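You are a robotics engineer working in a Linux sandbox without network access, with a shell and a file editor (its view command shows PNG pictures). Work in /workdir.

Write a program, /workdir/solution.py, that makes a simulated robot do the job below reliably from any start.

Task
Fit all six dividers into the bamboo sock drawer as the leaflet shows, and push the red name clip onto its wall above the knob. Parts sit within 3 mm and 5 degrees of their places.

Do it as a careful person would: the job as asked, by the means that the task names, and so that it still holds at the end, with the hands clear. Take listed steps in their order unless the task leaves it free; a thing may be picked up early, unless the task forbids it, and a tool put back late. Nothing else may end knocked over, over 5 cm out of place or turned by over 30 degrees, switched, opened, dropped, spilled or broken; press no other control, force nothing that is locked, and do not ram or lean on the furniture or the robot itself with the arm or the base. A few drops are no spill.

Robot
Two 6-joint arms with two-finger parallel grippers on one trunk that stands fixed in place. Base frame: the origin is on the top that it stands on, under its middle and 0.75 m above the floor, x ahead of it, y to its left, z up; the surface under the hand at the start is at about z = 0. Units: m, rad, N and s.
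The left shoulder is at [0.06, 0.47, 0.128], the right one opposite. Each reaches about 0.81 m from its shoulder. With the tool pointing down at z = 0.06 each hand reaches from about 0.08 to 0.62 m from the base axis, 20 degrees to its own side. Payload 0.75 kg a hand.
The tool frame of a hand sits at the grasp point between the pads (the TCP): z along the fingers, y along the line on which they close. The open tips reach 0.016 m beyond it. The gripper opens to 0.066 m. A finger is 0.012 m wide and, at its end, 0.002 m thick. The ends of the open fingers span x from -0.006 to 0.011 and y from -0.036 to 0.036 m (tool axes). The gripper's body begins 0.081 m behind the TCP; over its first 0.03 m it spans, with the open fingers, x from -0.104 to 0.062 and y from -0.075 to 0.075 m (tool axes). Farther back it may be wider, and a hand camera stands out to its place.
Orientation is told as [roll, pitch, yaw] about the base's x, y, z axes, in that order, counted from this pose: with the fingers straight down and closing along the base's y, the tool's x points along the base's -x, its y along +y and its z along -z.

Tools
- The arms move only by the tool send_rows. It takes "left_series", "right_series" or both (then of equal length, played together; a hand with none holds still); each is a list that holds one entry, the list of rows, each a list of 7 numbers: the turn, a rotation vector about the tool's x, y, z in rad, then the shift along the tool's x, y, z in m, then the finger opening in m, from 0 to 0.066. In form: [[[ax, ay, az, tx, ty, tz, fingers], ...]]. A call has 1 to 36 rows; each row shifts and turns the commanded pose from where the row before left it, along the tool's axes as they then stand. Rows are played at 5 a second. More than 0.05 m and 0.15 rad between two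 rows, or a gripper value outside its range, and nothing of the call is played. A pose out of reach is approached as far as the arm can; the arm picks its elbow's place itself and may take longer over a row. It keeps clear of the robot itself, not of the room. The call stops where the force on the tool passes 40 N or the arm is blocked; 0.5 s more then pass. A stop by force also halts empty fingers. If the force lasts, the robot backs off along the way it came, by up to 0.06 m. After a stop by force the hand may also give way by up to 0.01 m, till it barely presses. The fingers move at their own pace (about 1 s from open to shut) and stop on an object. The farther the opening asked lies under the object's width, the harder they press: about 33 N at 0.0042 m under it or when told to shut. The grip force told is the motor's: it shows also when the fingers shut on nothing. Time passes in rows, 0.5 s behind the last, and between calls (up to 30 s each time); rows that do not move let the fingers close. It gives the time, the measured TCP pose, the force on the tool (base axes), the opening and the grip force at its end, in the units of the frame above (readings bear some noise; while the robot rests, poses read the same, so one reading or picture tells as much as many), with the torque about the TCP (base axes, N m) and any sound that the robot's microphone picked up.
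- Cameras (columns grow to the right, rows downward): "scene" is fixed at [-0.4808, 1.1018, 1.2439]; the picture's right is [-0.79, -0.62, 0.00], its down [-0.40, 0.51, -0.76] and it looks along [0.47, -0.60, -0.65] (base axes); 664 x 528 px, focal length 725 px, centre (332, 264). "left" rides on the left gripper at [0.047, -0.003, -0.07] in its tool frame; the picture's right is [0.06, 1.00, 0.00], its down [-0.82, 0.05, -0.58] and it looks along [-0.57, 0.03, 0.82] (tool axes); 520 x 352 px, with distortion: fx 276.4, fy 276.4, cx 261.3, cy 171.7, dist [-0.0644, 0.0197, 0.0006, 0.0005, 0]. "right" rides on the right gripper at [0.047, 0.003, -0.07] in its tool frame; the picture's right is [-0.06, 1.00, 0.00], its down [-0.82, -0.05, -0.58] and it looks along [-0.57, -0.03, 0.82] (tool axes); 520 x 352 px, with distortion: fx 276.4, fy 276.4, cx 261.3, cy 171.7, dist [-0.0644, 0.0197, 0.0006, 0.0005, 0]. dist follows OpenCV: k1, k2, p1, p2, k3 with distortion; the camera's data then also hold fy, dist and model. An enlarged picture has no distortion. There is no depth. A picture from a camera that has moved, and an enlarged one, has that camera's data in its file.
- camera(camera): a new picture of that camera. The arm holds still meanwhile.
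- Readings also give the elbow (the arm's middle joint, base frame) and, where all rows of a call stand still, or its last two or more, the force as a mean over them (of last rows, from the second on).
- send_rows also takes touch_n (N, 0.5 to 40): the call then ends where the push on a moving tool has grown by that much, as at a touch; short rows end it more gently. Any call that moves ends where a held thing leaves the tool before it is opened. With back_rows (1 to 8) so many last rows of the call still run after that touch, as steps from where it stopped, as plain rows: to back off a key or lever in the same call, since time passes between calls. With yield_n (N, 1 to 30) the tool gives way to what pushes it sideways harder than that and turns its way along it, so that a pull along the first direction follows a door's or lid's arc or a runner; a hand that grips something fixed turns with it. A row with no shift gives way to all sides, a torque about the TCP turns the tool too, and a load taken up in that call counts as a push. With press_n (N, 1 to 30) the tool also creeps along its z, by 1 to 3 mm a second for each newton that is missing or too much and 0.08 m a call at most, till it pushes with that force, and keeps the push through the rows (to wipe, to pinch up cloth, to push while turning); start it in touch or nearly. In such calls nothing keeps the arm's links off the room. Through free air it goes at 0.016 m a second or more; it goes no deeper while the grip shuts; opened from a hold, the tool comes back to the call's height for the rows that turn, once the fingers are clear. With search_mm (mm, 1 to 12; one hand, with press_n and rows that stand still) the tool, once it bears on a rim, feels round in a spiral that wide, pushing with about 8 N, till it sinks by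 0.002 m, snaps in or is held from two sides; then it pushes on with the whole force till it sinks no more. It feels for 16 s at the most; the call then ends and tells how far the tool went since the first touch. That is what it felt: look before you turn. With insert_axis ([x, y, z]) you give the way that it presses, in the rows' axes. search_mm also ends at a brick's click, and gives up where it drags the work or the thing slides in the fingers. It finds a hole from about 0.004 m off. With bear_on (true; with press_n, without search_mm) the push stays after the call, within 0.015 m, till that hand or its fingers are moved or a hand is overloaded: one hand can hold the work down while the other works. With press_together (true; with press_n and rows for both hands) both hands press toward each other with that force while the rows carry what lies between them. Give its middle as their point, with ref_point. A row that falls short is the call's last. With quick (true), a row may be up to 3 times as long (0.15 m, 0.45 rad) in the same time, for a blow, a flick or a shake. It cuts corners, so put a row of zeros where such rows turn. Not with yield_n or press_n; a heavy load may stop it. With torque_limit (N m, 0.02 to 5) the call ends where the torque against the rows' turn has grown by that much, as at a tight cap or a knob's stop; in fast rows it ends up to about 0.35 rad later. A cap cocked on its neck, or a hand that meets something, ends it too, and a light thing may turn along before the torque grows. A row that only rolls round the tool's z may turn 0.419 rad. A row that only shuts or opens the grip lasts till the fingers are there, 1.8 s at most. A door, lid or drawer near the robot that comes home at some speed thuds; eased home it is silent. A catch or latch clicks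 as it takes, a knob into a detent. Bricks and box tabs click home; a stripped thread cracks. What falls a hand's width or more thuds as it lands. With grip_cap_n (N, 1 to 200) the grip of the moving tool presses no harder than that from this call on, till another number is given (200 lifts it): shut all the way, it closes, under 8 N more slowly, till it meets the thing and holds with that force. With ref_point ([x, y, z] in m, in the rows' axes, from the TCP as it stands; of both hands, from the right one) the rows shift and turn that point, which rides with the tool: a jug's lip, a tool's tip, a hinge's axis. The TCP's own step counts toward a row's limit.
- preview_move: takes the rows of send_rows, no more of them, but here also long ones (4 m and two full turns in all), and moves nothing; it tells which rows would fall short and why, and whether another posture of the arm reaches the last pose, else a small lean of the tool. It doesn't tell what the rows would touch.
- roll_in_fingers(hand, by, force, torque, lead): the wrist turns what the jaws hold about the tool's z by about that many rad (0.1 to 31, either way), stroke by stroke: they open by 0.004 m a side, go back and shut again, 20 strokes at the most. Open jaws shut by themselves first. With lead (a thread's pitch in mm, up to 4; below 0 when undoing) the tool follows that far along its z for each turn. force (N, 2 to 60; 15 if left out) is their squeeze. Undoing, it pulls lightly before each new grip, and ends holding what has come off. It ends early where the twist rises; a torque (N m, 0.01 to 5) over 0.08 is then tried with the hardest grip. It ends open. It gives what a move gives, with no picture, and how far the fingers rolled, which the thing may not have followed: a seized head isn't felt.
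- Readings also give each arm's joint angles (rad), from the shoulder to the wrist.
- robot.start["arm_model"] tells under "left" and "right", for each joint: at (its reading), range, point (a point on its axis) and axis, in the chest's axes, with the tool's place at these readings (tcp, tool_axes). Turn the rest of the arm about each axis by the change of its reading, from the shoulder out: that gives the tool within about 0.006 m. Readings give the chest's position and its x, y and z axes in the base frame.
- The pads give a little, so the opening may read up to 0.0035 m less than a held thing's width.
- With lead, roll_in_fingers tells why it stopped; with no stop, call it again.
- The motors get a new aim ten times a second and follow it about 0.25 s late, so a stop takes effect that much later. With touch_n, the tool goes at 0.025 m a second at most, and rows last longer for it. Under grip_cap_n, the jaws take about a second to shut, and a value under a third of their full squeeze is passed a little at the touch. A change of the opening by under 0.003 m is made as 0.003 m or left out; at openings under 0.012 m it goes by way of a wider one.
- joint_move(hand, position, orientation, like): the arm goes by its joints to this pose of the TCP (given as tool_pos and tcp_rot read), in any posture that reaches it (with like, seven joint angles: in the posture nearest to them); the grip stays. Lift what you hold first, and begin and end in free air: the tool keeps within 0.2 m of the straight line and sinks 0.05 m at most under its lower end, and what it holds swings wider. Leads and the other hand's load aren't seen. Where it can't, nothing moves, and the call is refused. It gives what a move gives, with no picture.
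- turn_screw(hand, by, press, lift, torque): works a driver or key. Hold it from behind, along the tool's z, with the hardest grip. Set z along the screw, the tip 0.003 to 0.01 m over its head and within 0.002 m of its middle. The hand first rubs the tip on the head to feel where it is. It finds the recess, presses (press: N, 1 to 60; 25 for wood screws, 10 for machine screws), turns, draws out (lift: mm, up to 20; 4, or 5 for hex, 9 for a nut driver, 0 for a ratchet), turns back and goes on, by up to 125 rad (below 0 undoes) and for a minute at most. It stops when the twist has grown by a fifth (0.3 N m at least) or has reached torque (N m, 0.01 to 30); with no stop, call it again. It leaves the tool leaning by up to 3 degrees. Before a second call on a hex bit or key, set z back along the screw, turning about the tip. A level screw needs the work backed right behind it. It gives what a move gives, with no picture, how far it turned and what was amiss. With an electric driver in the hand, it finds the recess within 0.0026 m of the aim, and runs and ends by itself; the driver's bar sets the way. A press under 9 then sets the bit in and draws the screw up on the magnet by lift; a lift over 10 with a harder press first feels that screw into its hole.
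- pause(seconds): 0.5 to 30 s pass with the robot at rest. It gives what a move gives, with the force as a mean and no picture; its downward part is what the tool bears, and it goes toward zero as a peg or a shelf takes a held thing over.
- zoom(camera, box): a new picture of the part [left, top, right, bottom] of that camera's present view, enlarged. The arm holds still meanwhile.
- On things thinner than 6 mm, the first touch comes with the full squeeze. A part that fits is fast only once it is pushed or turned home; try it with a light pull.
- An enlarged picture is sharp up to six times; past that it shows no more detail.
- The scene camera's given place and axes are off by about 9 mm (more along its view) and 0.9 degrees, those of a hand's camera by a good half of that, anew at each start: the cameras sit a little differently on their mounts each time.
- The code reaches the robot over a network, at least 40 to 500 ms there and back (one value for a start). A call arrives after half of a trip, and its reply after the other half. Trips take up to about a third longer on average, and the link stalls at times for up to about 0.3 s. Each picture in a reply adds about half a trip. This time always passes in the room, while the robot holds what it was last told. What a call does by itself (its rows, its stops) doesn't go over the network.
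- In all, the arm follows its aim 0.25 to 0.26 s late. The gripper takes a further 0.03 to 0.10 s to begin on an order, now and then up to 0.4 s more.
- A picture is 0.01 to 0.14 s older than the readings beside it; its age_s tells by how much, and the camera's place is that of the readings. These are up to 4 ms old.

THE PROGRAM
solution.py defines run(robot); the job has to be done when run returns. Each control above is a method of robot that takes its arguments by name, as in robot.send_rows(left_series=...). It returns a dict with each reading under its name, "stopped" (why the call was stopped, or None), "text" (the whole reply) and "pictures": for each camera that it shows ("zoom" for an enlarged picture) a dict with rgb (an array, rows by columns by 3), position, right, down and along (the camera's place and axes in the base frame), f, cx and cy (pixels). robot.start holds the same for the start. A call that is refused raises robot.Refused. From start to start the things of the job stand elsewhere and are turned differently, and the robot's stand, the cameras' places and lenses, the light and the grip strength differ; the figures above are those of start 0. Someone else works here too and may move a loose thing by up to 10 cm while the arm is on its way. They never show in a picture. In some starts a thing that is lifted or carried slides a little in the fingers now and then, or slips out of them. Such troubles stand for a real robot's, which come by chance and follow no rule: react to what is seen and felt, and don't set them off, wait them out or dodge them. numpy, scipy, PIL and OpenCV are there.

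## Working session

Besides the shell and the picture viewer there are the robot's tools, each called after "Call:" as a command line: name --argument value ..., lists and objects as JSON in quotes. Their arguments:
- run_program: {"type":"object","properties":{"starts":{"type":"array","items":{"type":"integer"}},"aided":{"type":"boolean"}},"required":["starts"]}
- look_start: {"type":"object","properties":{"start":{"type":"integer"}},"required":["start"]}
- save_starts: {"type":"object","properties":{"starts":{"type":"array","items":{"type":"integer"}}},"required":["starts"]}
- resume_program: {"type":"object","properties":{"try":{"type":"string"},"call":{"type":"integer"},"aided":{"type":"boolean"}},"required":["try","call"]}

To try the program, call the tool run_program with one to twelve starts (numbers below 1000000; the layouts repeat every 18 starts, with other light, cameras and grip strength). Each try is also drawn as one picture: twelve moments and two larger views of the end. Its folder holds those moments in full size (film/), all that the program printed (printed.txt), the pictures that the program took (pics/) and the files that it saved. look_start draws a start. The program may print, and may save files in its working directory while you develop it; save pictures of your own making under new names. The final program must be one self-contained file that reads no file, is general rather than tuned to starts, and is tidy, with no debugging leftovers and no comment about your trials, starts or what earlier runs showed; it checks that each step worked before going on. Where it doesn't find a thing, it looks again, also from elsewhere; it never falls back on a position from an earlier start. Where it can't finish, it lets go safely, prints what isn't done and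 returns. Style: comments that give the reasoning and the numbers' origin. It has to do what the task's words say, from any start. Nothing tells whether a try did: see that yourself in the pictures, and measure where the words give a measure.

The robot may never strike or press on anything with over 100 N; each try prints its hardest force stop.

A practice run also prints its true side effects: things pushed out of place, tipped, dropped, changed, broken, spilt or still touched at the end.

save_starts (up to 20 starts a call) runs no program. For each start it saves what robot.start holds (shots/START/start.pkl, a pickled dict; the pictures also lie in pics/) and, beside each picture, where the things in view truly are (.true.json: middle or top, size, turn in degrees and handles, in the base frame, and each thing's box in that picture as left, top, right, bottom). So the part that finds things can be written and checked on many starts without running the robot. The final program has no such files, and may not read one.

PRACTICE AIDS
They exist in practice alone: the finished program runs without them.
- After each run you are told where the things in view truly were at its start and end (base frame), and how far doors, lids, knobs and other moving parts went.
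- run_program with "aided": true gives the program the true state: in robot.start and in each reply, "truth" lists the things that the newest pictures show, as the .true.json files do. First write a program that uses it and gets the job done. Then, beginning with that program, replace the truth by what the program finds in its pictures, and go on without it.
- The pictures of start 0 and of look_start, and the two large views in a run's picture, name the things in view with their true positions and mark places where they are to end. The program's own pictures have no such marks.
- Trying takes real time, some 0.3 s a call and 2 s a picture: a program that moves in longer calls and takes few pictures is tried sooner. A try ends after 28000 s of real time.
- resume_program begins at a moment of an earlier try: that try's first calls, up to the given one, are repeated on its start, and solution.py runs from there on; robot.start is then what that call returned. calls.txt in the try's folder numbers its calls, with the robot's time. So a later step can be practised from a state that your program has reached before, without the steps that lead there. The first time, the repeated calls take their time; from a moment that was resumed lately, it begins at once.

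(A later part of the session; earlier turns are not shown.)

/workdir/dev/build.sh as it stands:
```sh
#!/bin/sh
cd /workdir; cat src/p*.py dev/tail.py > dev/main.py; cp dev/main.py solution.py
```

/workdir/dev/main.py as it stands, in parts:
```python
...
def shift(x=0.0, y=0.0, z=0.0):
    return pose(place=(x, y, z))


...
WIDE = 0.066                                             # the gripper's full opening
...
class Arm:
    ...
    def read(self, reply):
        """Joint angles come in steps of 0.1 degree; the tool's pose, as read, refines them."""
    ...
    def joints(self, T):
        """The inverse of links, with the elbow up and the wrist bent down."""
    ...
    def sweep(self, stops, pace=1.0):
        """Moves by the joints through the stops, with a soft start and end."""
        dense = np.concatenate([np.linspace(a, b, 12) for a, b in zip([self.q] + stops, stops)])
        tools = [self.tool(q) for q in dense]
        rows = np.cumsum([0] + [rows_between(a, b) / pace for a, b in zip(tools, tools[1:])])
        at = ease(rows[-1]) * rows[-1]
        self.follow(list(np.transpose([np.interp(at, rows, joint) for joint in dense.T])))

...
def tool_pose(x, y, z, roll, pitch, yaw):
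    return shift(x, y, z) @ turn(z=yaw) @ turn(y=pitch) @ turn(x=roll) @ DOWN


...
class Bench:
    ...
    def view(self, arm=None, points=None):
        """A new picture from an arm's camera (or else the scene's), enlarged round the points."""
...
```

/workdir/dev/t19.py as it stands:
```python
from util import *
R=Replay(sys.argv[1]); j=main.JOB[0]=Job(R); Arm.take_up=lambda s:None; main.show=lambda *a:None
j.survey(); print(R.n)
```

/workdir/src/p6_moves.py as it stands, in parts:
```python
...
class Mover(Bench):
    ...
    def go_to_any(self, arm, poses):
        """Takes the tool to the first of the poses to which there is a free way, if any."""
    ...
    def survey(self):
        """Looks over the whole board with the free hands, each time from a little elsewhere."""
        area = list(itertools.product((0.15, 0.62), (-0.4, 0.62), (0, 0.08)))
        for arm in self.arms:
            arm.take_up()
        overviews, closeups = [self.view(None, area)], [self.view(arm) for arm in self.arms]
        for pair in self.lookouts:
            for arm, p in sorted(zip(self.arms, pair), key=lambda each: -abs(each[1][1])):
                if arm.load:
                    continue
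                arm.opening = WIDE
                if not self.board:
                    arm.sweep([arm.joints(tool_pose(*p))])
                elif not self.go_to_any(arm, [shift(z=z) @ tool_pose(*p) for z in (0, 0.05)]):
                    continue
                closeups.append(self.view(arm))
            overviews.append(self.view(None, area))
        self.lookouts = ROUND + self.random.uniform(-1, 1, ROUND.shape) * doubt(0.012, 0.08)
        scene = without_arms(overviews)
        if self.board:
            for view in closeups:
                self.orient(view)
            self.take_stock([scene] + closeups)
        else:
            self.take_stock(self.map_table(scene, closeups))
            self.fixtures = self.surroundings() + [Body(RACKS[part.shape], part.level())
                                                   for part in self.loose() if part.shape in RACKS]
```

```bash
cd /workdir && python - <<'EOF'
def sub(path, old, new):
    s=open(path).read(); assert old in s, old
    open(path,'w').write(s.replace(old,new,1))
sub('src/p6_moves.py','''                if arm.load:
                    continue
                arm.opening = WIDE
                if not self.board:
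                    arm.sweep([arm.joints(tool_pose(*p))])
                elif not self.go_to_any(arm, [shift(z=z) @ tool_pose(*p) for z in (0, 0.05)]):
                    continue
                closeups.append(self.view(arm))
            overviews.append(self.view(None, area))
''','''                if not self.board:
                    arm.sweep([arm.joints(tool_pose(*p))])
                elif not arm.load:
                    arm.opening = WIDE
                    self.go_to_any(arm, [shift(z=z) @ tool_pose(*p) for z in (0, 0.05)])
            overviews.append(self.view(None, area))
            closeups += [self.view(arm) for arm in self.arms if not arm.load]
''')
EOF
sh dev/build.sh; cd dev; python t19.py 013_start9 | grep -v orient;  python t19.py 013_start3 | grep -v orient
```

```text
[36|5] add short divider 0.95 [339.12 -78.75  37.49] [  0.05   0.19 179.29]
[36|5] add short divider 0.87 [ 339.   -123.73   37.46] [  0.06   0.08 179.33]
[36|5] add short divider 0.91 [ 338.51 -168.71   37.46] [-0.12  0.03 -0.65]
[36|5] add short divider 0.92 [ 337.68 -213.57   37.46] [-0.12  0.02 -0.61]
[36|6] add long divider 0.9 [384.64 370.36  37.52] [ 0.06  0.05 -0.66]
[36|6] add long divider 0.84 [385.16 425.39  37.48] [ 0.36  0.03 -0.6 ]
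[36|6] add name clip 0.73 [460.34 517.82  21.48] [ -0.08   0.05 -66.15]
[36|7] mount left 1.0
[36|13] mount right 1.0
[36|23] stock [0.94, 0.96, 0.88, 0.9, 0.93, 0.93, 0.86, 0.92, 0.75]
[36|23] knob 0.97
36
[36|4] add short divider 0.93 [ 350.23 -100.57   37.47] [-0.42 -0.   -0.04]
[36|4] add short divider 0.9 [ 350.11 -145.23   37.49] [-0.01 -0.01 -0.02]
[36|4] add short divider 0.89 [ 349.95 -190.28   37.47] [-0.03 -0.   -0.03]
[36|4] add short divider 0.94 [ 349.44 -235.16   37.51] [   0.01   -0.14 -179.96]
[36|5] add long divider 0.86 [391.48 349.14  37.47] [-0.03  0.02 -0.09]
[36|5] add long divider 0.86 [390.34 404.39  37.53] [ 0.73 -0.02  0.03]
[36|5] add name clip 0.72 [355.83 468.96  21.52] [  -0.05    0.06 -102.92]
[36|6] mount left 0.99
[36|12] mount right 1.0
[36|23] stock [0.92, 0.95, 0.92, 0.91, 0.91, 0.94, 0.87, 0.91, 0.86]
[36|23] knob 0.05
36
```

Call:
run_program --starts '[18,21,22,28,33,27]'

```text
start 18: the program ran to its end; ended at 2061 s after 1010 calls; force stops 0; side effects: none; picture: runs/014_start18/film.png
truly, at the start (base frame, m): bamboo sock drawer middle [0.397, 0.11, 0.045], turned -90.0 degrees; long divider middle [0.392, 0.39, 0.038], turned 0.0 degrees; long divider middle [0.392, 0.335, 0.038], turned 0.0 degrees; short divider middle [0.352, -0.115, 0.038], turned 0.0 degrees; short divider middle [0.352, -0.16, 0.038], turned 0.0 degrees; short divider middle [0.352, -0.205, 0.038], turned 0.0 degrees; short divider middle [0.352, -0.25, 0.038], turned 0.0 degrees; red name clip middle [0.433, 0.49, 0.022], turned -99.0 degrees; grey work board middle [0.392, 0.11, 0.01], turned -90.0 degrees; base tier front snap bead middle [0.435, 0.583, 0.217], slid to 0.0 (shut 0.0, open 0.004); base tier left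 door middle [0.326, 0.581, 0.121], turned to 0.0 degrees (shut 0.0, open 150.0); sock drawer leaflet middle [0.704, 0.11, 0.133], turned -90.0 degrees; base tier door frame middle [0.435, 0.581, 0.096], turned to 90.0 degrees (shut 0.0, open 90.0); base tier right door middle [0.544, 0.58, 0.121], turned to 0.0 degrees (shut 0.0, open 150.0)
truly, at the end (base frame, m): bamboo sock drawer middle [0.397, 0.109, 0.045], turned -90.0 degrees; long divider middle [0.375, 0.109, 0.05], turned 90.0 degrees; long divider middle [0.439, 0.109, 0.05], turned -90.0 degrees; short divider middle [0.407, 0.202, 0.05], turned 0.0 degrees; short divider middle [0.406, 0.14, 0.079], turned 0.0 degrees; short divider middle [0.352, -0.205, 0.038], turned 0.0 degrees; short divider middle [0.352, -0.25, 0.038], turned 0.0 degrees; red name clip middle [0.433, 0.49, 0.022], turned -99.0 degrees; base tier left door middle [0.326, 0.581, 0.121], turned to 0.0 degrees (shut 0.0, open 150.0); sponge middle [0.26, -0.57, 0.016]; base tier front snap bead middle [0.435, 0.583, 0.217], slid to 0.0 (shut 0.0, open 0.004); base tier door frame middle [0.435, 0.581, 0.096], turned to 90.0 degrees (shut 0.0, open 90.0); grey work board middle [0.392, 0.11, 0.01], turned -90.0 degrees; base tier right door middle [0.544, 0.58, 0.121], turned to 0.0 degrees (shut 0.0, open 150.0)
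truly, parts that move: base tier front snap bead slides from 0 (shut) to 4 (open) mm: 0 at the start, 0 to 0 on the way, 0 at the end; base tier left door turns from 0 (shut) to 150 (open) degrees: 0 at the start, 0 to 0 on the way, 0 at the end; base tier door frame turns from 0 (shut) to 90 (open) degrees: 90 at the start, 90 to 90 on the way, 90 at the end; base tier right door turns from 0 (shut) to 150 (open) degrees: 0 at the start, 0 to 0 on the way, 0 at the end; base tier left side panel turns from 0 (shut) to 90 (open) degrees: 90 at the start, 90 to 90 on the way, 90 at the end
short divider: it does not sit in its place
short divider: it does not sit in its place
short divider: it does not sit in its place
short divider: it does not sit in its place
short divider: it does not sit in its place
short divider: it does not sit in its place
short divider: it does not sit in its place
short divider: it does not sit in its place
short divider: it does not sit in its place
Not done: 3 x short divider not fitted.
Not done: 1 x name clip not fitted.

start 21: the program ran to its end; ended at 1053 s after 575 calls; force stops 0; side effects: none; picture: runs/014_start21/film.png
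truly, at the start (base frame, m): bamboo sock drawer middle [0.371, 0.121, 0.045], turned -7.0 degrees; long divider middle [0.392, 0.39, 0.038], turned 0.0 degrees; long divider middle [0.392, 0.335, 0.038], turned 0.0 degrees; short divider middle [0.352, -0.115, 0.038], turned 0.0 degrees; short divider middle [0.352, -0.16, 0.038], turned 0.0 degrees; short divider middle [0.352, -0.205, 0.038], turned 0.0 degrees; short divider middle [0.352, -0.25, 0.038], turned 0.0 degrees; red name clip middle [0.356, 0.455, 0.022], turned -102.0 degrees; grey work board middle [0.392, 0.11, 0.01], turned -90.0 degrees; base tier left door middle [0.271, 0.576, 0.121], turned to 0.0 degrees (shut 0.0, open 150.0); base tier door frame middle [0.38, 0.577, 0.096], turned to 90.0 degrees (shut 0.0, open 90.0); sock drawer leaflet middle [0.711, 0.136, 0.133], turned -92.0 degrees; base tier right door middle [0.489, 0.578, 0.121], turned to 0.0 degrees (shut 0.0, open 150.0)
truly, at the end (base frame, m): bamboo sock drawer middle [0.371, 0.121, 0.045], turned -7.0 degrees; long divider middle [0.376, 0.162, 0.05], turned -7.0 degrees; long divider middle [0.368, 0.098, 0.05], turned 173.0 degrees; short divider middle [0.279, 0.142, 0.05], turned -97.0 degrees; short divider middle [0.34, 0.134, 0.05], turned 83.0 degrees; short divider middle [0.403, 0.126, 0.05], turned 83.0 degrees; short divider middle [0.465, 0.118, 0.05], turned 83.0 degrees; red name clip middle [0.382, 0.23, 0.071], turned -8.0 degrees; base tier left door middle [0.271, 0.576, 0.121], turned to 0.0 degrees (shut 0.0, open 150.0); sponge middle [0.26, -0.57, 0.016]; base tier door frame middle [0.38, 0.577, 0.096], turned to 90.0 degrees (shut 0.0, open 90.0); grey work board middle [0.392, 0.11, 0.01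], turned -90.0 degrees; base tier right door middle [0.489, 0.578, 0.121], turned to 0.0 degrees (shut 0.0, open 150.0)
truly, parts that move: base tier left door turns from 0 (shut) to 150 (open) degrees: 0 at the start, 0 to 0 on the way, 0 at the end; base tier door frame turns from 0 (shut) to 90 (open) degrees: 90 at the start, 90 to 90 on the way, 90 at the end; base tier right door turns from 0 (shut) to 150 (open) degrees: 0 at the start, 0 to 0 on the way, 0 at the end; base tier right side panel turns from 0 (shut) to 90 (open) degrees: 90 at the start, 90 to 90 on the way, 90 at the end; base tier right snap bead slides from 0 (shut) to 4 (open) mm: 0 at the start, 0 to 0 on the way, 0 at the end; base tier left side panel turns from 0 (shut) to 90 (open) degrees: 90 at the start, 90 to 90 on the way, 90 at the end
short divider: it does not sit in its place
short divider: it does not sit in its place

start 22: the program ran to its end; ended at 1177 s after 572 calls; force stops 0; side effects: none; picture: runs/014_start22/film.png
truly, at the start (base frame, m): bamboo sock drawer middle [0.353, 0.159, 0.045], turned 164.0 degrees; long divider middle [0.392, 0.39, 0.038], turned 0.0 degrees; long divider middle [0.392, 0.335, 0.038], turned 0.0 degrees; short divider middle [0.352, -0.115, 0.038], turned 0.0 degrees; short divider middle [0.352, -0.16, 0.038], turned 0.0 degrees; short divider middle [0.352, -0.205, 0.038], turned 0.0 degrees; short divider middle [0.352, -0.25, 0.038], turned 0.0 degrees; red name clip middle [0.415, 0.49, 0.022], turned -55.0 degrees; grey work board middle [0.392, 0.11, 0.01], turned -90.0 degrees; base tier front snap bead middle [0.44, 0.589, 0.217], slid to 0.0 (shut 0.0, open 0.004); base tier left door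 middle [0.331, 0.587, 0.121], turned to 0.0 degrees (shut 0.0, open 150.0); base tier door frame middle [0.44, 0.587, 0.096], turned to 90.0 degrees (shut 0.0, open 90.0); base tier right door middle [0.549, 0.587, 0.121], turned to 0.0 degrees (shut 0.0, open 150.0); sock drawer leaflet middle [0.714, 0.103, 0.133], turned -90.0 degrees
truly, at the end (base frame, m): bamboo sock drawer middle [0.352, 0.156, 0.045], turned 164.0 degrees; long divider middle [0.34, 0.116, 0.05], turned -16.0 degrees; long divider middle [0.358, 0.177, 0.05], turned 164.0 degrees; short divider middle [0.259, 0.173, 0.05], turned -106.0 degrees; short divider middle [0.319, 0.155, 0.05], turned 74.0 degrees; short divider middle [0.378, 0.137, 0.05], turned -106.0 degrees; short divider middle [0.438, 0.12, 0.05], turned 74.0 degrees; red name clip middle [0.322, 0.051, 0.071], turned 164.0 degrees; base tier left door middle [0.331, 0.587, 0.121], turned to 0.0 degrees (shut 0.0, open 150.0); base tier front snap bead middle [0.44, 0.589, 0.217], slid to 0.0 (shut 0.0, open 0.004); sponge middle [0.26, -0.57, 0.016]; base tier door frame middle [0.44, 0.587, 0.096], turned to 90.0 degrees (shut 0.0, open 90.0); grey work board middle [0.392, 0.11, 0.01], turned -90.0 degrees; base tier right door middle [0.549, 0.587, 0.121], turned to 0.0 degrees (shut 0.0, open 150.0)
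truly, parts that move: base tier front snap bead slides from 0 (shut) to 4 (open) mm: 0 at the start, 0 to 0 on the way, 0 at the end; base tier left door turns from 0 (shut) to 150 (open) degrees: 0 at the start, 0 to 0 on the way, 0 at the end; base tier door frame turns from 0 (shut) to 90 (open) degrees: 90 at the start, 90 to 90 on the way, 90 at the end; base tier right door turns from 0 (shut) to 150 (open) degrees: 0 at the start, 0 to 0 on the way, 0 at the end; base tier left side panel turns from 0 (shut) to 90 (open) degrees: 90 at the start, 90 to 90 on the way, 90 at the end; base tier right side panel turns from 0 (shut) to 90 (open) degrees: 90 at the start, 90 to 90 on the way, 90 at the end
short divider: it slipped out of the right hand
name clip: it does not sit in its place

start 28: the program ran to its end; ended at 883 s after 386 calls; force stops 0; side effects: none; picture: runs/014_start28/film.png
truly, at the start (base frame, m): bamboo sock drawer middle [0.364, 0.105, 0.045], turned -173.0 degrees; long divider middle [0.392, 0.39, 0.038], turned 0.0 degrees; long divider middle [0.392, 0.335, 0.038], turned 0.0 degrees; short divider middle [0.352, -0.115, 0.038], turned 0.0 degrees; short divider middle [0.352, -0.16, 0.038], turned 0.0 degrees; short divider middle [0.352, -0.205, 0.038], turned 0.0 degrees; short divider middle [0.352, -0.25, 0.038], turned 0.0 degrees; red name clip middle [0.453, 0.53, 0.022], turned 135.0 degrees; grey work board middle [0.392, 0.11, 0.01], turned -90.0 degrees; sock drawer leaflet middle [0.707, 0.063, 0.133], turned -90.0 degrees; base tier left door middle [0.331, 0.587, 0.121], turned to 0.0 degrees (shut 0.0, open 150.0)
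truly, at the end (base frame, m): bamboo sock drawer middle [0.364, 0.105, 0.045], turned -172.0 degrees; long divider middle [0.369, 0.062, 0.05], turned 8.0 degrees; long divider middle [0.361, 0.126, 0.05], turned -172.0 degrees; short divider middle [0.457, 0.107, 0.05], turned -82.0 degrees; short divider middle [0.396, 0.098, 0.05], turned 98.0 degrees; short divider middle [0.334, 0.091, 0.05], turned -82.0 degrees; short divider middle [0.273, 0.082, 0.05], turned -82.0 degrees; red name clip middle [0.349, 0.194, 0.071], turned 8.0 degrees; sponge middle [0.26, -0.57, 0.016]; base tier left door middle [0.331, 0.587, 0.121], turned to 0.0 degrees (shut 0.0, open 150.0); grey work board middle [0.392, 0.11, 0.01], turned -90.0 degrees; base tier door frame middle [0.44, 0.587, 0.096], turned to 90.0 degrees (shut 0.0, open 90.0); base tier right door middle [0.549, 0.587, 0.121], turned to 0.0 degrees (shut 0.0, open 150.0)
truly, parts that move: base tier left door turns from 0 (shut) to 150 (open) degrees: 0 at the start, 0 to 0 on the way, 0 at the end; spray bottle trigger turns from 0 (shut) to 20 (open) degrees: -0 at the start, -0 to -0 on the way, -0 at the end; base tier door frame turns from 0 (shut) to 90 (open) degrees: 90 at the start, 90 to 90 on the way, 90 at the end; base tier right door turns from 0 (shut) to 150 (open) degrees: 0 at the start, 0 to 0 on the way, 0 at the end; base tier left side panel turns from 0 (shut) to 90 (open) degrees: 90 at the start, 90 to 90 on the way, 90 at the end; base tier right side panel turns from 0 (shut) to 90 (open) degrees: 90 at the start, 90 to 90 on the way, 90 at the end

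start 33: the program ran to its end; ended at 1209 s after 511 calls; force stops 0; side effects: none; picture: runs/014_start33/film.png
truly, at the start (base frame, m): bamboo sock drawer middle [0.438, 0.147, 0.045], turned -86.0 degrees; long divider middle [0.392, 0.39, 0.038], turned 0.0 degrees; long divider middle [0.392, 0.335, 0.038], turned 0.0 degrees; short divider middle [0.352, -0.115, 0.038], turned 0.0 degrees; short divider middle [0.352, -0.16, 0.038], turned 0.0 degrees; short divider middle [0.352, -0.205, 0.038], turned 0.0 degrees; short divider middle [0.352, -0.25, 0.038], turned 0.0 degrees; red name clip middle [0.386, 0.419, 0.022], turned -170.0 degrees; grey work board middle [0.392, 0.11, 0.01], turned -90.0 degrees; sock drawer leaflet middle [0.71, 0.073, 0.133], turned -91.0 degrees
truly, at the end (base frame, m): bamboo sock drawer middle [0.438, 0.149, 0.045], turned -86.0 degrees; long divider middle [0.415, 0.147, 0.05], turned -86.0 degrees; long divider middle [0.479, 0.151, 0.05], turned 94.0 degrees; short divider middle [0.441, 0.242, 0.05], turned 4.0 degrees; short divider middle [0.445, 0.18, 0.05], turned 4.0 degrees; short divider middle [0.45, 0.118, 0.05], turned -176.0 degrees; short divider middle [0.453, 0.056, 0.05], turned 4.0 degrees; red name clip middle [0.547, 0.159, 0.071], turned 94.0 degrees; base tier left door middle [0.331, 0.587, 0.121], turned to 0.0 degrees (shut 0.0, open 150.0); base tier front snap bead middle [0.44, 0.589, 0.217], slid to 0.0 (shut 0.0, open 0.004); base tier door frame middle [0.44, 0.587, 0.096], turned to 90.0 degrees (shut 0.0, open 90.0); grey work board middle [0.392, 0.11, 0.01], turned -90.0 degrees; base tier right door middle [0.549, 0.587, 0.121], turned to 0.0 degrees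 (shut 0.0, open 150.0)
truly, parts that move: base tier front snap bead slides from 0 (shut) to 4 (open) mm: 0 at the start, 0 to 0 on the way, 0 at the end; base tier door frame turns from 0 (shut) to 90 (open) degrees: 90 at the start, 90 to 90 on the way, 90 at the end; base tier right door turns from 0 (shut) to 150 (open) degrees: 0 at the start, 0 to 0 on the way, 0 at the end; base tier left door turns from 0 (shut) to 150 (open) degrees: 0 at the start, 0 to 0 on the way, 0 at the end; base tier left side panel turns from 0 (shut) to 90 (open) degrees: 90 at the start, 90 to 90 on the way, 90 at the end
long divider: it does not sit in its place

start 27: the program ran to its end; ended at 816 s after 412 calls; force stops 0; side effects: none; picture: runs/014_start27/film.png
truly, at the start (base frame, m): bamboo sock drawer middle [0.371, 0.16, 0.045], turned 45.0 degrees; long divider middle [0.392, 0.44, 0.038], turned 0.0 degrees; long divider middle [0.392, 0.385, 0.038], turned 0.0 degrees; short divider middle [0.352, -0.065, 0.038], turned 0.0 degrees; short divider middle [0.352, -0.11, 0.038], turned 0.0 degrees; short divider middle [0.352, -0.155, 0.038], turned 0.0 degrees; short divider middle [0.352, -0.2, 0.038], turned 0.0 degrees; red name clip middle [0.466, 0.533, 0.022], turned 114.0 degrees; grey work board middle [0.392, 0.16, 0.01], turned -90.0 degrees; sock drawer leaflet middle [0.704, 0.16, 0.133], turned -90.0 degrees; base tier left door middle [0.331, 0.637, 0.121], turned to 0.0 degrees (shut 0.0, open 150.0); base tier door frame middle [0.44, 0.637, 0.096], turned to 90.0 degrees (shut 0.0, open 90.0)
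truly, at the end (base frame, m): bamboo sock drawer middle [0.371, 0.16, 0.045], turned 45.0 degrees; long divider middle [0.34, 0.19, 0.05], turned 45.0 degrees; long divider middle [0.386, 0.145, 0.05], turned -135.0 degrees; short divider middle [0.428, 0.234, 0.05], turned -45.0 degrees; short divider middle [0.384, 0.19, 0.05], turned -45.0 degrees; short divider middle [0.341, 0.146, 0.05], turned 135.0 degrees; short divider middle [0.297, 0.101, 0.05], turned 135.0 degrees; red name clip middle [0.434, 0.097, 0.071], turned -135.0 degrees; sponge middle [0.26, -0.52, 0.016]; grey work board middle [0.392, 0.16, 0.01], turned -90.0 degrees; base tier left door middle [0.331, 0.637, 0.121], turned to 0.0 degrees (shut 0.0, open 150.0); base tier door frame middle [0.44, 0.637, 0.096], turned to 90.0 degrees (shut 0.0, open 90.0); base tier right door middle [0.549, 0.637, 0.121], turned to 0.0 degrees (shut 0.0, open 150.0)
truly, parts that move: base tier left door turns from 0 (shut) to 150 (open) degrees: 0 at the start, 0 to 0 on the way, 0 at the end; base tier door frame turns from 0 (shut) to 90 (open) degrees: 90 at the start, 90 to 90 on the way, 90 at the end; base tier right door turns from 0 (shut) to 150 (open) degrees: 0 at the start, 0 to 0 on the way, 0 at the end; base tier left side panel turns from 0 (shut) to 90 (open) degrees: 90 at the start, 90 to 90 on the way, 90 at the end; base tier right side panel turns from 0 (shut) to 90 (open) degrees: 90 at the start, 90 to 90 on the way, 90 at the end
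```

```bash
cd /workdir/runs; for s in 18 21 22 33; do echo "--- $s"; grep -v -e bias -e travel 014_start$s/log.txt | grep -m1 -B16 "does not sit" | cut -c1-150; done
```

```text
--- 18
[163|53] == short divider left has [x1 z49 dir [  0   0 -99] cl y c-] fit 
[169|54] look [0.8, 0.86] [0.86, 0.68, 0.87]
[169|54] ends [-1.1 -1.3 83.4 -1.1 -0.5 81.9] grip [ 0.6  0.1 -0.7 -0.6  5.   0.3]
[177|55] look [0.82, 0.85] [0.85, 0.69, 0.87]
[177|55] ends [ 0.3  0.  64.2  0.3 -0.1 63.4] grip [ 0.3  0.1 -0.4 -1.3  5.2  1.2]
[181|56] look [0.75, 0.8] [0.75, 0.73, 0.85]
[181|56] ends [-0.3 -0.3 51.8 -0.3 -0.7 50.7] grip [ 0.4 -0.  -0.7 -0.1  7.7  3.5]
[188|57] look [0.6, 0.64] [0.59, 0.53, 0.74]
[188|61] refind [0.67, 0.61, 0.61, 0.34, 0.3] [-0.1  0.  -0.  -0.1 -0.  -0.4]
[188|62] refind [0.64, 0.58, 0.69, 0.59, 0.55] [ 3.6  0.5 -0.6 -0.6 -5.3 -7.9]
[188|63] again [0.62, 0.78] [0.61, 0.68, 0.74]
[188|63] ends [ 4.3 -0.8 -0.   4.3 -0.6 -0.2] grip [-2.6 -0.2 -0.4  4.8 11.   4.8]
[194|64] look [0.63, 0.86] [0.62, 0.73, 0.76]
[194|67] refind [0.7, 0.64, 0.64, 0.36, 0.67] [-0. -0.  0.  0.  0. -0.]
[194|68] again [0.62, 0.87] [0.62, 0.73, 0.76]
[194|68] ends [ 4.5 -0.5 -0.   4.5 -0.4 -0.1] grip [-2.6 -0.2 -0.4  4.8 11.   4.8]
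[194|68] TROUBLE it does not sit in its place
--- 21
[146|46] look [0.89] [0.87, 0.87]
[151|46] at grip [ 0.3 -0.2  1.9  4.7 -7.3  0.8]
[152|46] width 3.9
[153|46] == short divider right has [x65 z54 dir [-16   0 -98] cl y c+] fit 
[160|49] look [0.81, 0.76] [0.82, 0.88, 0.76]
[160|49] ends [ 1.1  1.  90.6  1.1  1.1 89.5] grip [ 0.3 -0.4 -0.2 14.6 -2.8 -3.4]
[167|50] look [0.8, 0.76] [0.83, 0.85, 0.73]
[167|50] ends [-0.2 -0.1 70.7 -0.2 -0.4 69.4] grip [ 0.3 -0.4 -0.3 16.4 -5.4 -4.8]
[183|51] look [0.79, 0.73] [0.82, 0.84, 0.7]
[183|52] ends [ 1.1 -1.4 49.6  1.1 -0.3 50.8] grip [-0.2 -0.  -0.7 10.9 -6.7 -8.3]
[190|53] look [0.72, 0.72] [0.75, 0.77, 0.7]
[190|53] ends [ 2.1 -1.8  2.3  2.1 -0.8  0.2] grip [  1.2  -0.1  -2.4  11.7 -22.1  -5. ]
[195|54] look [0.72, 0.8] [0.76, 0.78, 0.69]
[195|54] ends [ 4.6 -1.8  2.8  4.6 -0.4  0.6] grip [  2.9  -0.2  -2.8  11.6 -18.1  -3.5]
[201|55] look [0.78, 0.9] [0.78, 0.83, 0.79]
[201|56] ends [ 3.  -0.5  0.3  3.  -0.9  0.3] grip [  2.9  -0.2  -2.8  11.6 -18.1  -3.5]
[201|56] TROUBLE it does not sit in its place
--- 22
[428|113] look [0.82, 0.75] [0.81, 0.71, 0.86]
[428|114] ends [-1.1 -1.4 51.3 -1.1 -1.7 51.2] grip [-0.6  0.1  0.3  0.4  5.   2.4]
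[437|115] look [0.78, 0.67] [0.76, 0.6, 0.85]
[437|120] refind [0.71, 0.65, 0.65, 0.65, 0.65] [-0.5  0.5 -0.5 -0.8  3.9 -5.9]
[437|121] again [0.78, 0.67] [0.76, 0.6, 0.85]
[437|121] ends [ 1.  -0.4 28.9  1.  -0.7 28.8] grip [-0.5 -0.1  0.1  6.9  6.6  6.5]
[445|123] look [0.78, 0.67] [0.76, 0.6, 0.85]
[445|128] refind [0.73, 0.67, 0.67, 0.67, 0.67] [ 0.1 -0.  -0.1 -1.8 -0.9  2.4]
[445|129] again [0.78, 0.66] [0.76, 0.59, 0.85]
[445|129] ends [ 0.6 -0.3 28.7  0.6 -0.5 28.3] grip [-0.6 -0.1  0.1  8.1  5.7  3.6]
[452|131] look [0.77, 0.7] [0.75, 0.59, 0.83]
[452|131] ends [ 1.9 -0.5 15.8  1.9 -0.5 15.9] grip [-0.5 -0.   0.2  7.4  5.8  3.4]
[459|132] look [0.75, 0.75] [0.68, 0.6, 0.85]
[459|133] ends [ 3.1  0.2  0.4  3.1 -0.1  0.3] grip [-0.6 -0.3  0.4  6.8  9.8  9.7]
[465|134] look [0.77, 0.82] [0.73, 0.61, 0.89]
[465|134] ends [ 3.6 -0.5  0.4  3.6 -0.6  0.4] grip [-0.6 -0.3  0.4  6.8  9.8  9.7]
[465|134] TROUBLE it does not sit in its place
--- 33
[46|26] width 4.2
[47|26] == long divider left has [x118 z54 dir [-49   0 -86] cl y c-] fit 
[54|28] look [0.88, 0.88] [0.84, 0.91, 0.92]
[54|28] ends [ 1.5  0.4 81.9  1.5  0.2 84.7] grip [-1.1 -0.9  1.2 11.8 -6.   2.7]
[60|29] look [0.86, 0.88] [0.8, 0.93, 0.89]
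[60|29] ends [-0.1 -0.2 62.9 -0.1  0.  63.4] grip [-1.  -0.9  1.5 12.2 -5.6  3.6]
[64|30] look [0.86, 0.88] [0.77, 0.93, 0.9]
[64|30] ends [ 0.8 -0.1 50.4  0.8  0.3 51.3] grip [-1.1 -1.5  1.5 17.3 -6.7  3.2]
[71|31] look [0.82, 0.8] [0.68, 0.9, 0.87]
[71|31] ends [ 0.5  3.2  2.9  0.5 -0.4  0.7] grip [ 3.8 -1.9 -2.4 11.6 39.2 -7. ]
[76|32] look [0.81, 0.23] [0.72, 0.84, 0.76]
[76|33] refind [0.22, 0.63, 0.59, 0.57, 0.59] [   0.2  -16.5   20.2 -155.8   14.    -6.5]
[76|34] again [0.82, 0.62] [0.7, 0.83, 0.85]
[76|34] ends [-4.6 14.1 19.4 -5.8 -4.3 -1.4] grip [ 24.5  -2.6 -14.9 -11.1 195.4 -21.2]
[82|35] look [0.87, 0.77] [0.76, 0.87, 0.9]
[82|35] ends [-1.5  3.7  4.7 -1.6 -1.7 -0.3] grip [ 24.5  -2.6 -14.9 -11.1 195.4 -21.2]
[82|35] TROUBLE it does not sit in its place
```

View /workdir/runs/014_start18/looks/194.jpg

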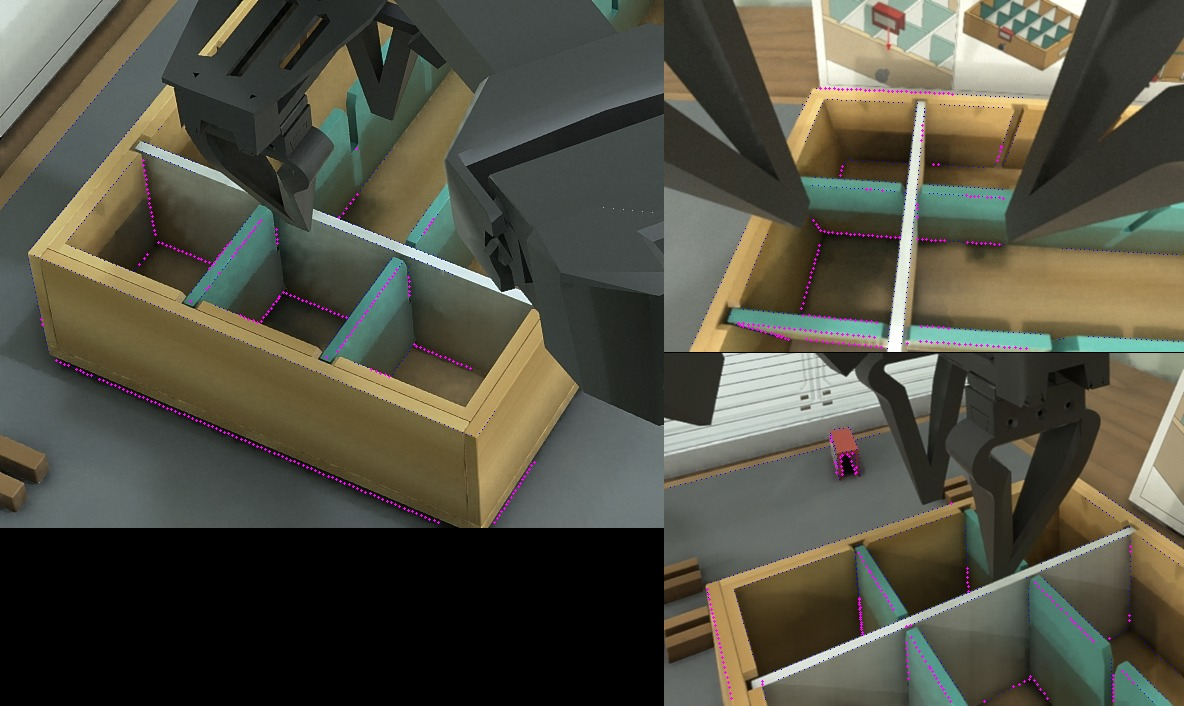

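```bash
cd /workdir/runs; grep -e ends -e TROUBLE -e stock -e "==" -e add 014_start18/log.txt | sed -n '50,100p' | cut -c1-130
```

```text
[344|128] ends [15.8  0.1 -0.1 15.8  0.1 -0. ] grip [-15.5   1.3   1.3  -9.6 -44.5  -2.3]
[344|128] TROUBLE it does not sit in its place
[382|144] stock [0.78, 0.94, 0.8, 0.66, 0.97, 0.96, 0.7, 0.71, 0.71]
[382|196] add short divider 0.64 [418.1 137.7  49.5] [177.6  -0.7  -0. ]
[382|198] == short divider left takes [x0 z6 dir [  0   0 100] cl y c-] pass [x89 z51 dir [-86   0 -50] cl y c-]
[391|199] == short divider left has [x0 z7 dir [ 0  0 99] cl y c-] pass [x89 z51 dir [-86   0 -50] cl y c-]
[408|204] == short divider right has [x88 z52 dir [-86   0 -49] cl y c-] pass [x0 z52 dir [   0    0 -100] cl y c-]
[426|208] == short divider left has [x-1 z50 dir [  0   0 -99] cl y c-] fit 
[431|214] ends [ 0.6 -0.3 82.6  0.6 -0.4 85.2] grip [ -0.5  -0.    1.1   1.7 -13.9  -0.7]
[440|220] ends [-0.5 -1.  64.7 -0.5 -1.3 64.3] grip [ -0.6   0.2   1.2  -1.6 -11.2  -1.2]
[445|226] ends [-0.2  0.4 65.6 -0.2 -0.1 64.9] grip [ -0.7   0.1   1.1  -0.9 -10.   -1.3]
[455|231] ends [-0.3  0.5 51.7 -0.3  0.2 50.4] grip [-0.9  0.1  1.6 -0.1 -9.8 -0.9]
[462|237] ends [ 1.3 -0.9 28.9  1.3 -0.7 28.4] grip [ 1.   0.3 -1.4 -5.9 15.4 -1.4]
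[467|244] ends [ 1.  -0.4 29.   1.  -0.2 28.4] grip [ 0.8  0.1 -1.3  1.2 12.2 -1.1]
[473|246] ends [ 1.4 -0.6 28.7  1.4 -0.6 28.5] grip [ 0.8  0.1 -1.3  1.2 12.2 -1.1]
[473|246] TROUBLE it does not sit in its place
[512|260] stock [0.8, 0.94, 0.77, 0.94, 0.94, 0.71, 0.75, 0.71, 0.79]
[512|262] == short divider left takes [x0 z52 dir [   0    0 -100] cl y c-] fit 
[522|263] == short divider left has [x1 z54 dir [  0   0 -99] cl y c-] fit 
[527|269] ends [-0.4 -0.2 85.8 -0.4  0.4 85.4] grip [-0.2  0.  -0.3  0.7  2.8 -2.6]
[532|275] ends [-0.3 -0.2 64.3 -0.3 -0.6 64.2] grip [ 0.   0.1 -0.3 -1.   3.  -1.8]
[542|279] ends [-1.   0.1 53.3 -1.   0.1 52.6] grip [ 0.1 -0.  -0.4  1.7  3.4 -2.5]
[549|285] ends [ 0.  -0.6 28.4  0.  -0.7 28.6] grip [ 2.1  0.2 -2.  -4.8 32.9  0. ]
[554|289] ends [-1.4 -0.4 28.6 -1.4 -0.3 28.6] grip [ 2.1 -0.1 -1.9  4.2 31.3  0.5]
[560|290] ends [-1.4 -0.4 28.6 -1.4 -0.4 28.5] grip [ 2.1 -0.1 -1.9  4.2 31.3  0.5]
[560|290] TROUBLE it does not sit in its place
[599|304] stock [0.8, 0.93, 0.77, 0.94, 0.97, 0.71, 0.72, 0.71, 0.74]
[599|305] == short divider left takes [x0 z52 dir [   0    0 -100] cl y c-] fit 
[608|307] == short divider left has [x1 z51 dir [  0   0 -99] cl y c-] fit 
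[613|312] ends [-0.1 -0.4 80.3 -0.1 -0.6 78.4] grip [ 0.3  0.   6.5  1.  10.3 -1.7]
[622|317] ends [ 0.1  0.  66.7  0.1  0.1 66.2] grip [ 0.   0.   6.4  0.4 12.2 -2.2]
[627|322] ends [-1.6  0.5 51.7 -1.6  0.6 50.2] grip [ 0.6 -0.   6.5  1.9 13.2 -2.7]
[634|328] ends [-0.3 -0.3 29.2 -0.3 -0.2 28.4] grip [ 2.9  0.1  4.3 -1.6 42.  -1.6]
[639|333] ends [-1.4 -0.3 28.7 -1.4 -0.2 28.7] grip [ 2.8  0.   4.5  1.3 36.  -0.1]
[645|335] ends [-1.3 -0.3 28.6 -1.3 -0.3 28.5] grip [ 2.8  0.   4.5  1.3 36.  -0.1]
[645|335] TROUBLE it does not sit in its place
[684|349] stock [0.8, 0.94, 0.79, 0.93, 0.94, 0.72, 0.72, 0.71, 0.74]
[684|351] == short divider left takes [x0 z52 dir [   0    0 -100] cl y c-] fit 
[692|352] == short divider left has [x-0 z50 dir [  0   0 -99] cl y c-] fit 
[697|358] ends [ 0.5 -0.7 85.6  0.5 -1.  86.5] grip [-0.4  0.   0.1  0.4  0.4 -2.2]
[702|359] ends [ 0.  -0.3 64.9  0.  -0.1 64.4] grip [-0.6 -0.  -0.3  0.5  1.  -2.3]
[711|365] ends [-1.6  0.6 51.5 -1.6  0.9 50.9] grip [-0.4 -0.1 -0.3  1.4  2.4 -2. ]
[718|371] ends [ 0.8 -0.6 28.5  0.8 -0.5 28.8] grip [ 1.7  0.4 -2.4 -8.6 35.7 -2.5]
[723|377] ends [ 0.  -0.3 28.5  0.  -0.2 28.8] grip [ 1.6  0.1 -2.4 -0.6 35.4 -1.1]
[729|378] ends [-0.  -0.5 28.5 -0.  -0.4 28.5] grip [ 1.6  0.1 -2.4 -0.6 35.4 -1.1]
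[729|378] TROUBLE it does not sit in its place
[768|394] stock [0.8, 0.94, 0.78, 0.95, 0.97, 0.69, 0.74, 0.7, 0.77]
[768|395] == short divider left takes [x0 z52 dir [   0    0 -100] cl y c-] fit 
[777|397] == short divider left has [x1 z51 dir [  0   0 -99] cl y c-] fit 
[782|402] ends [-0.4  1.5 85.8 -0.4  1.2 85.4] grip [-0.3  0.  -1.   0.6  1.7 -2.1]
[789|407] ends [-0.5  0.4 63.2 -0.5  0.4 62.6] grip [-0.3  0.1 -1.1 -0.6  3.3 -2.1]
```

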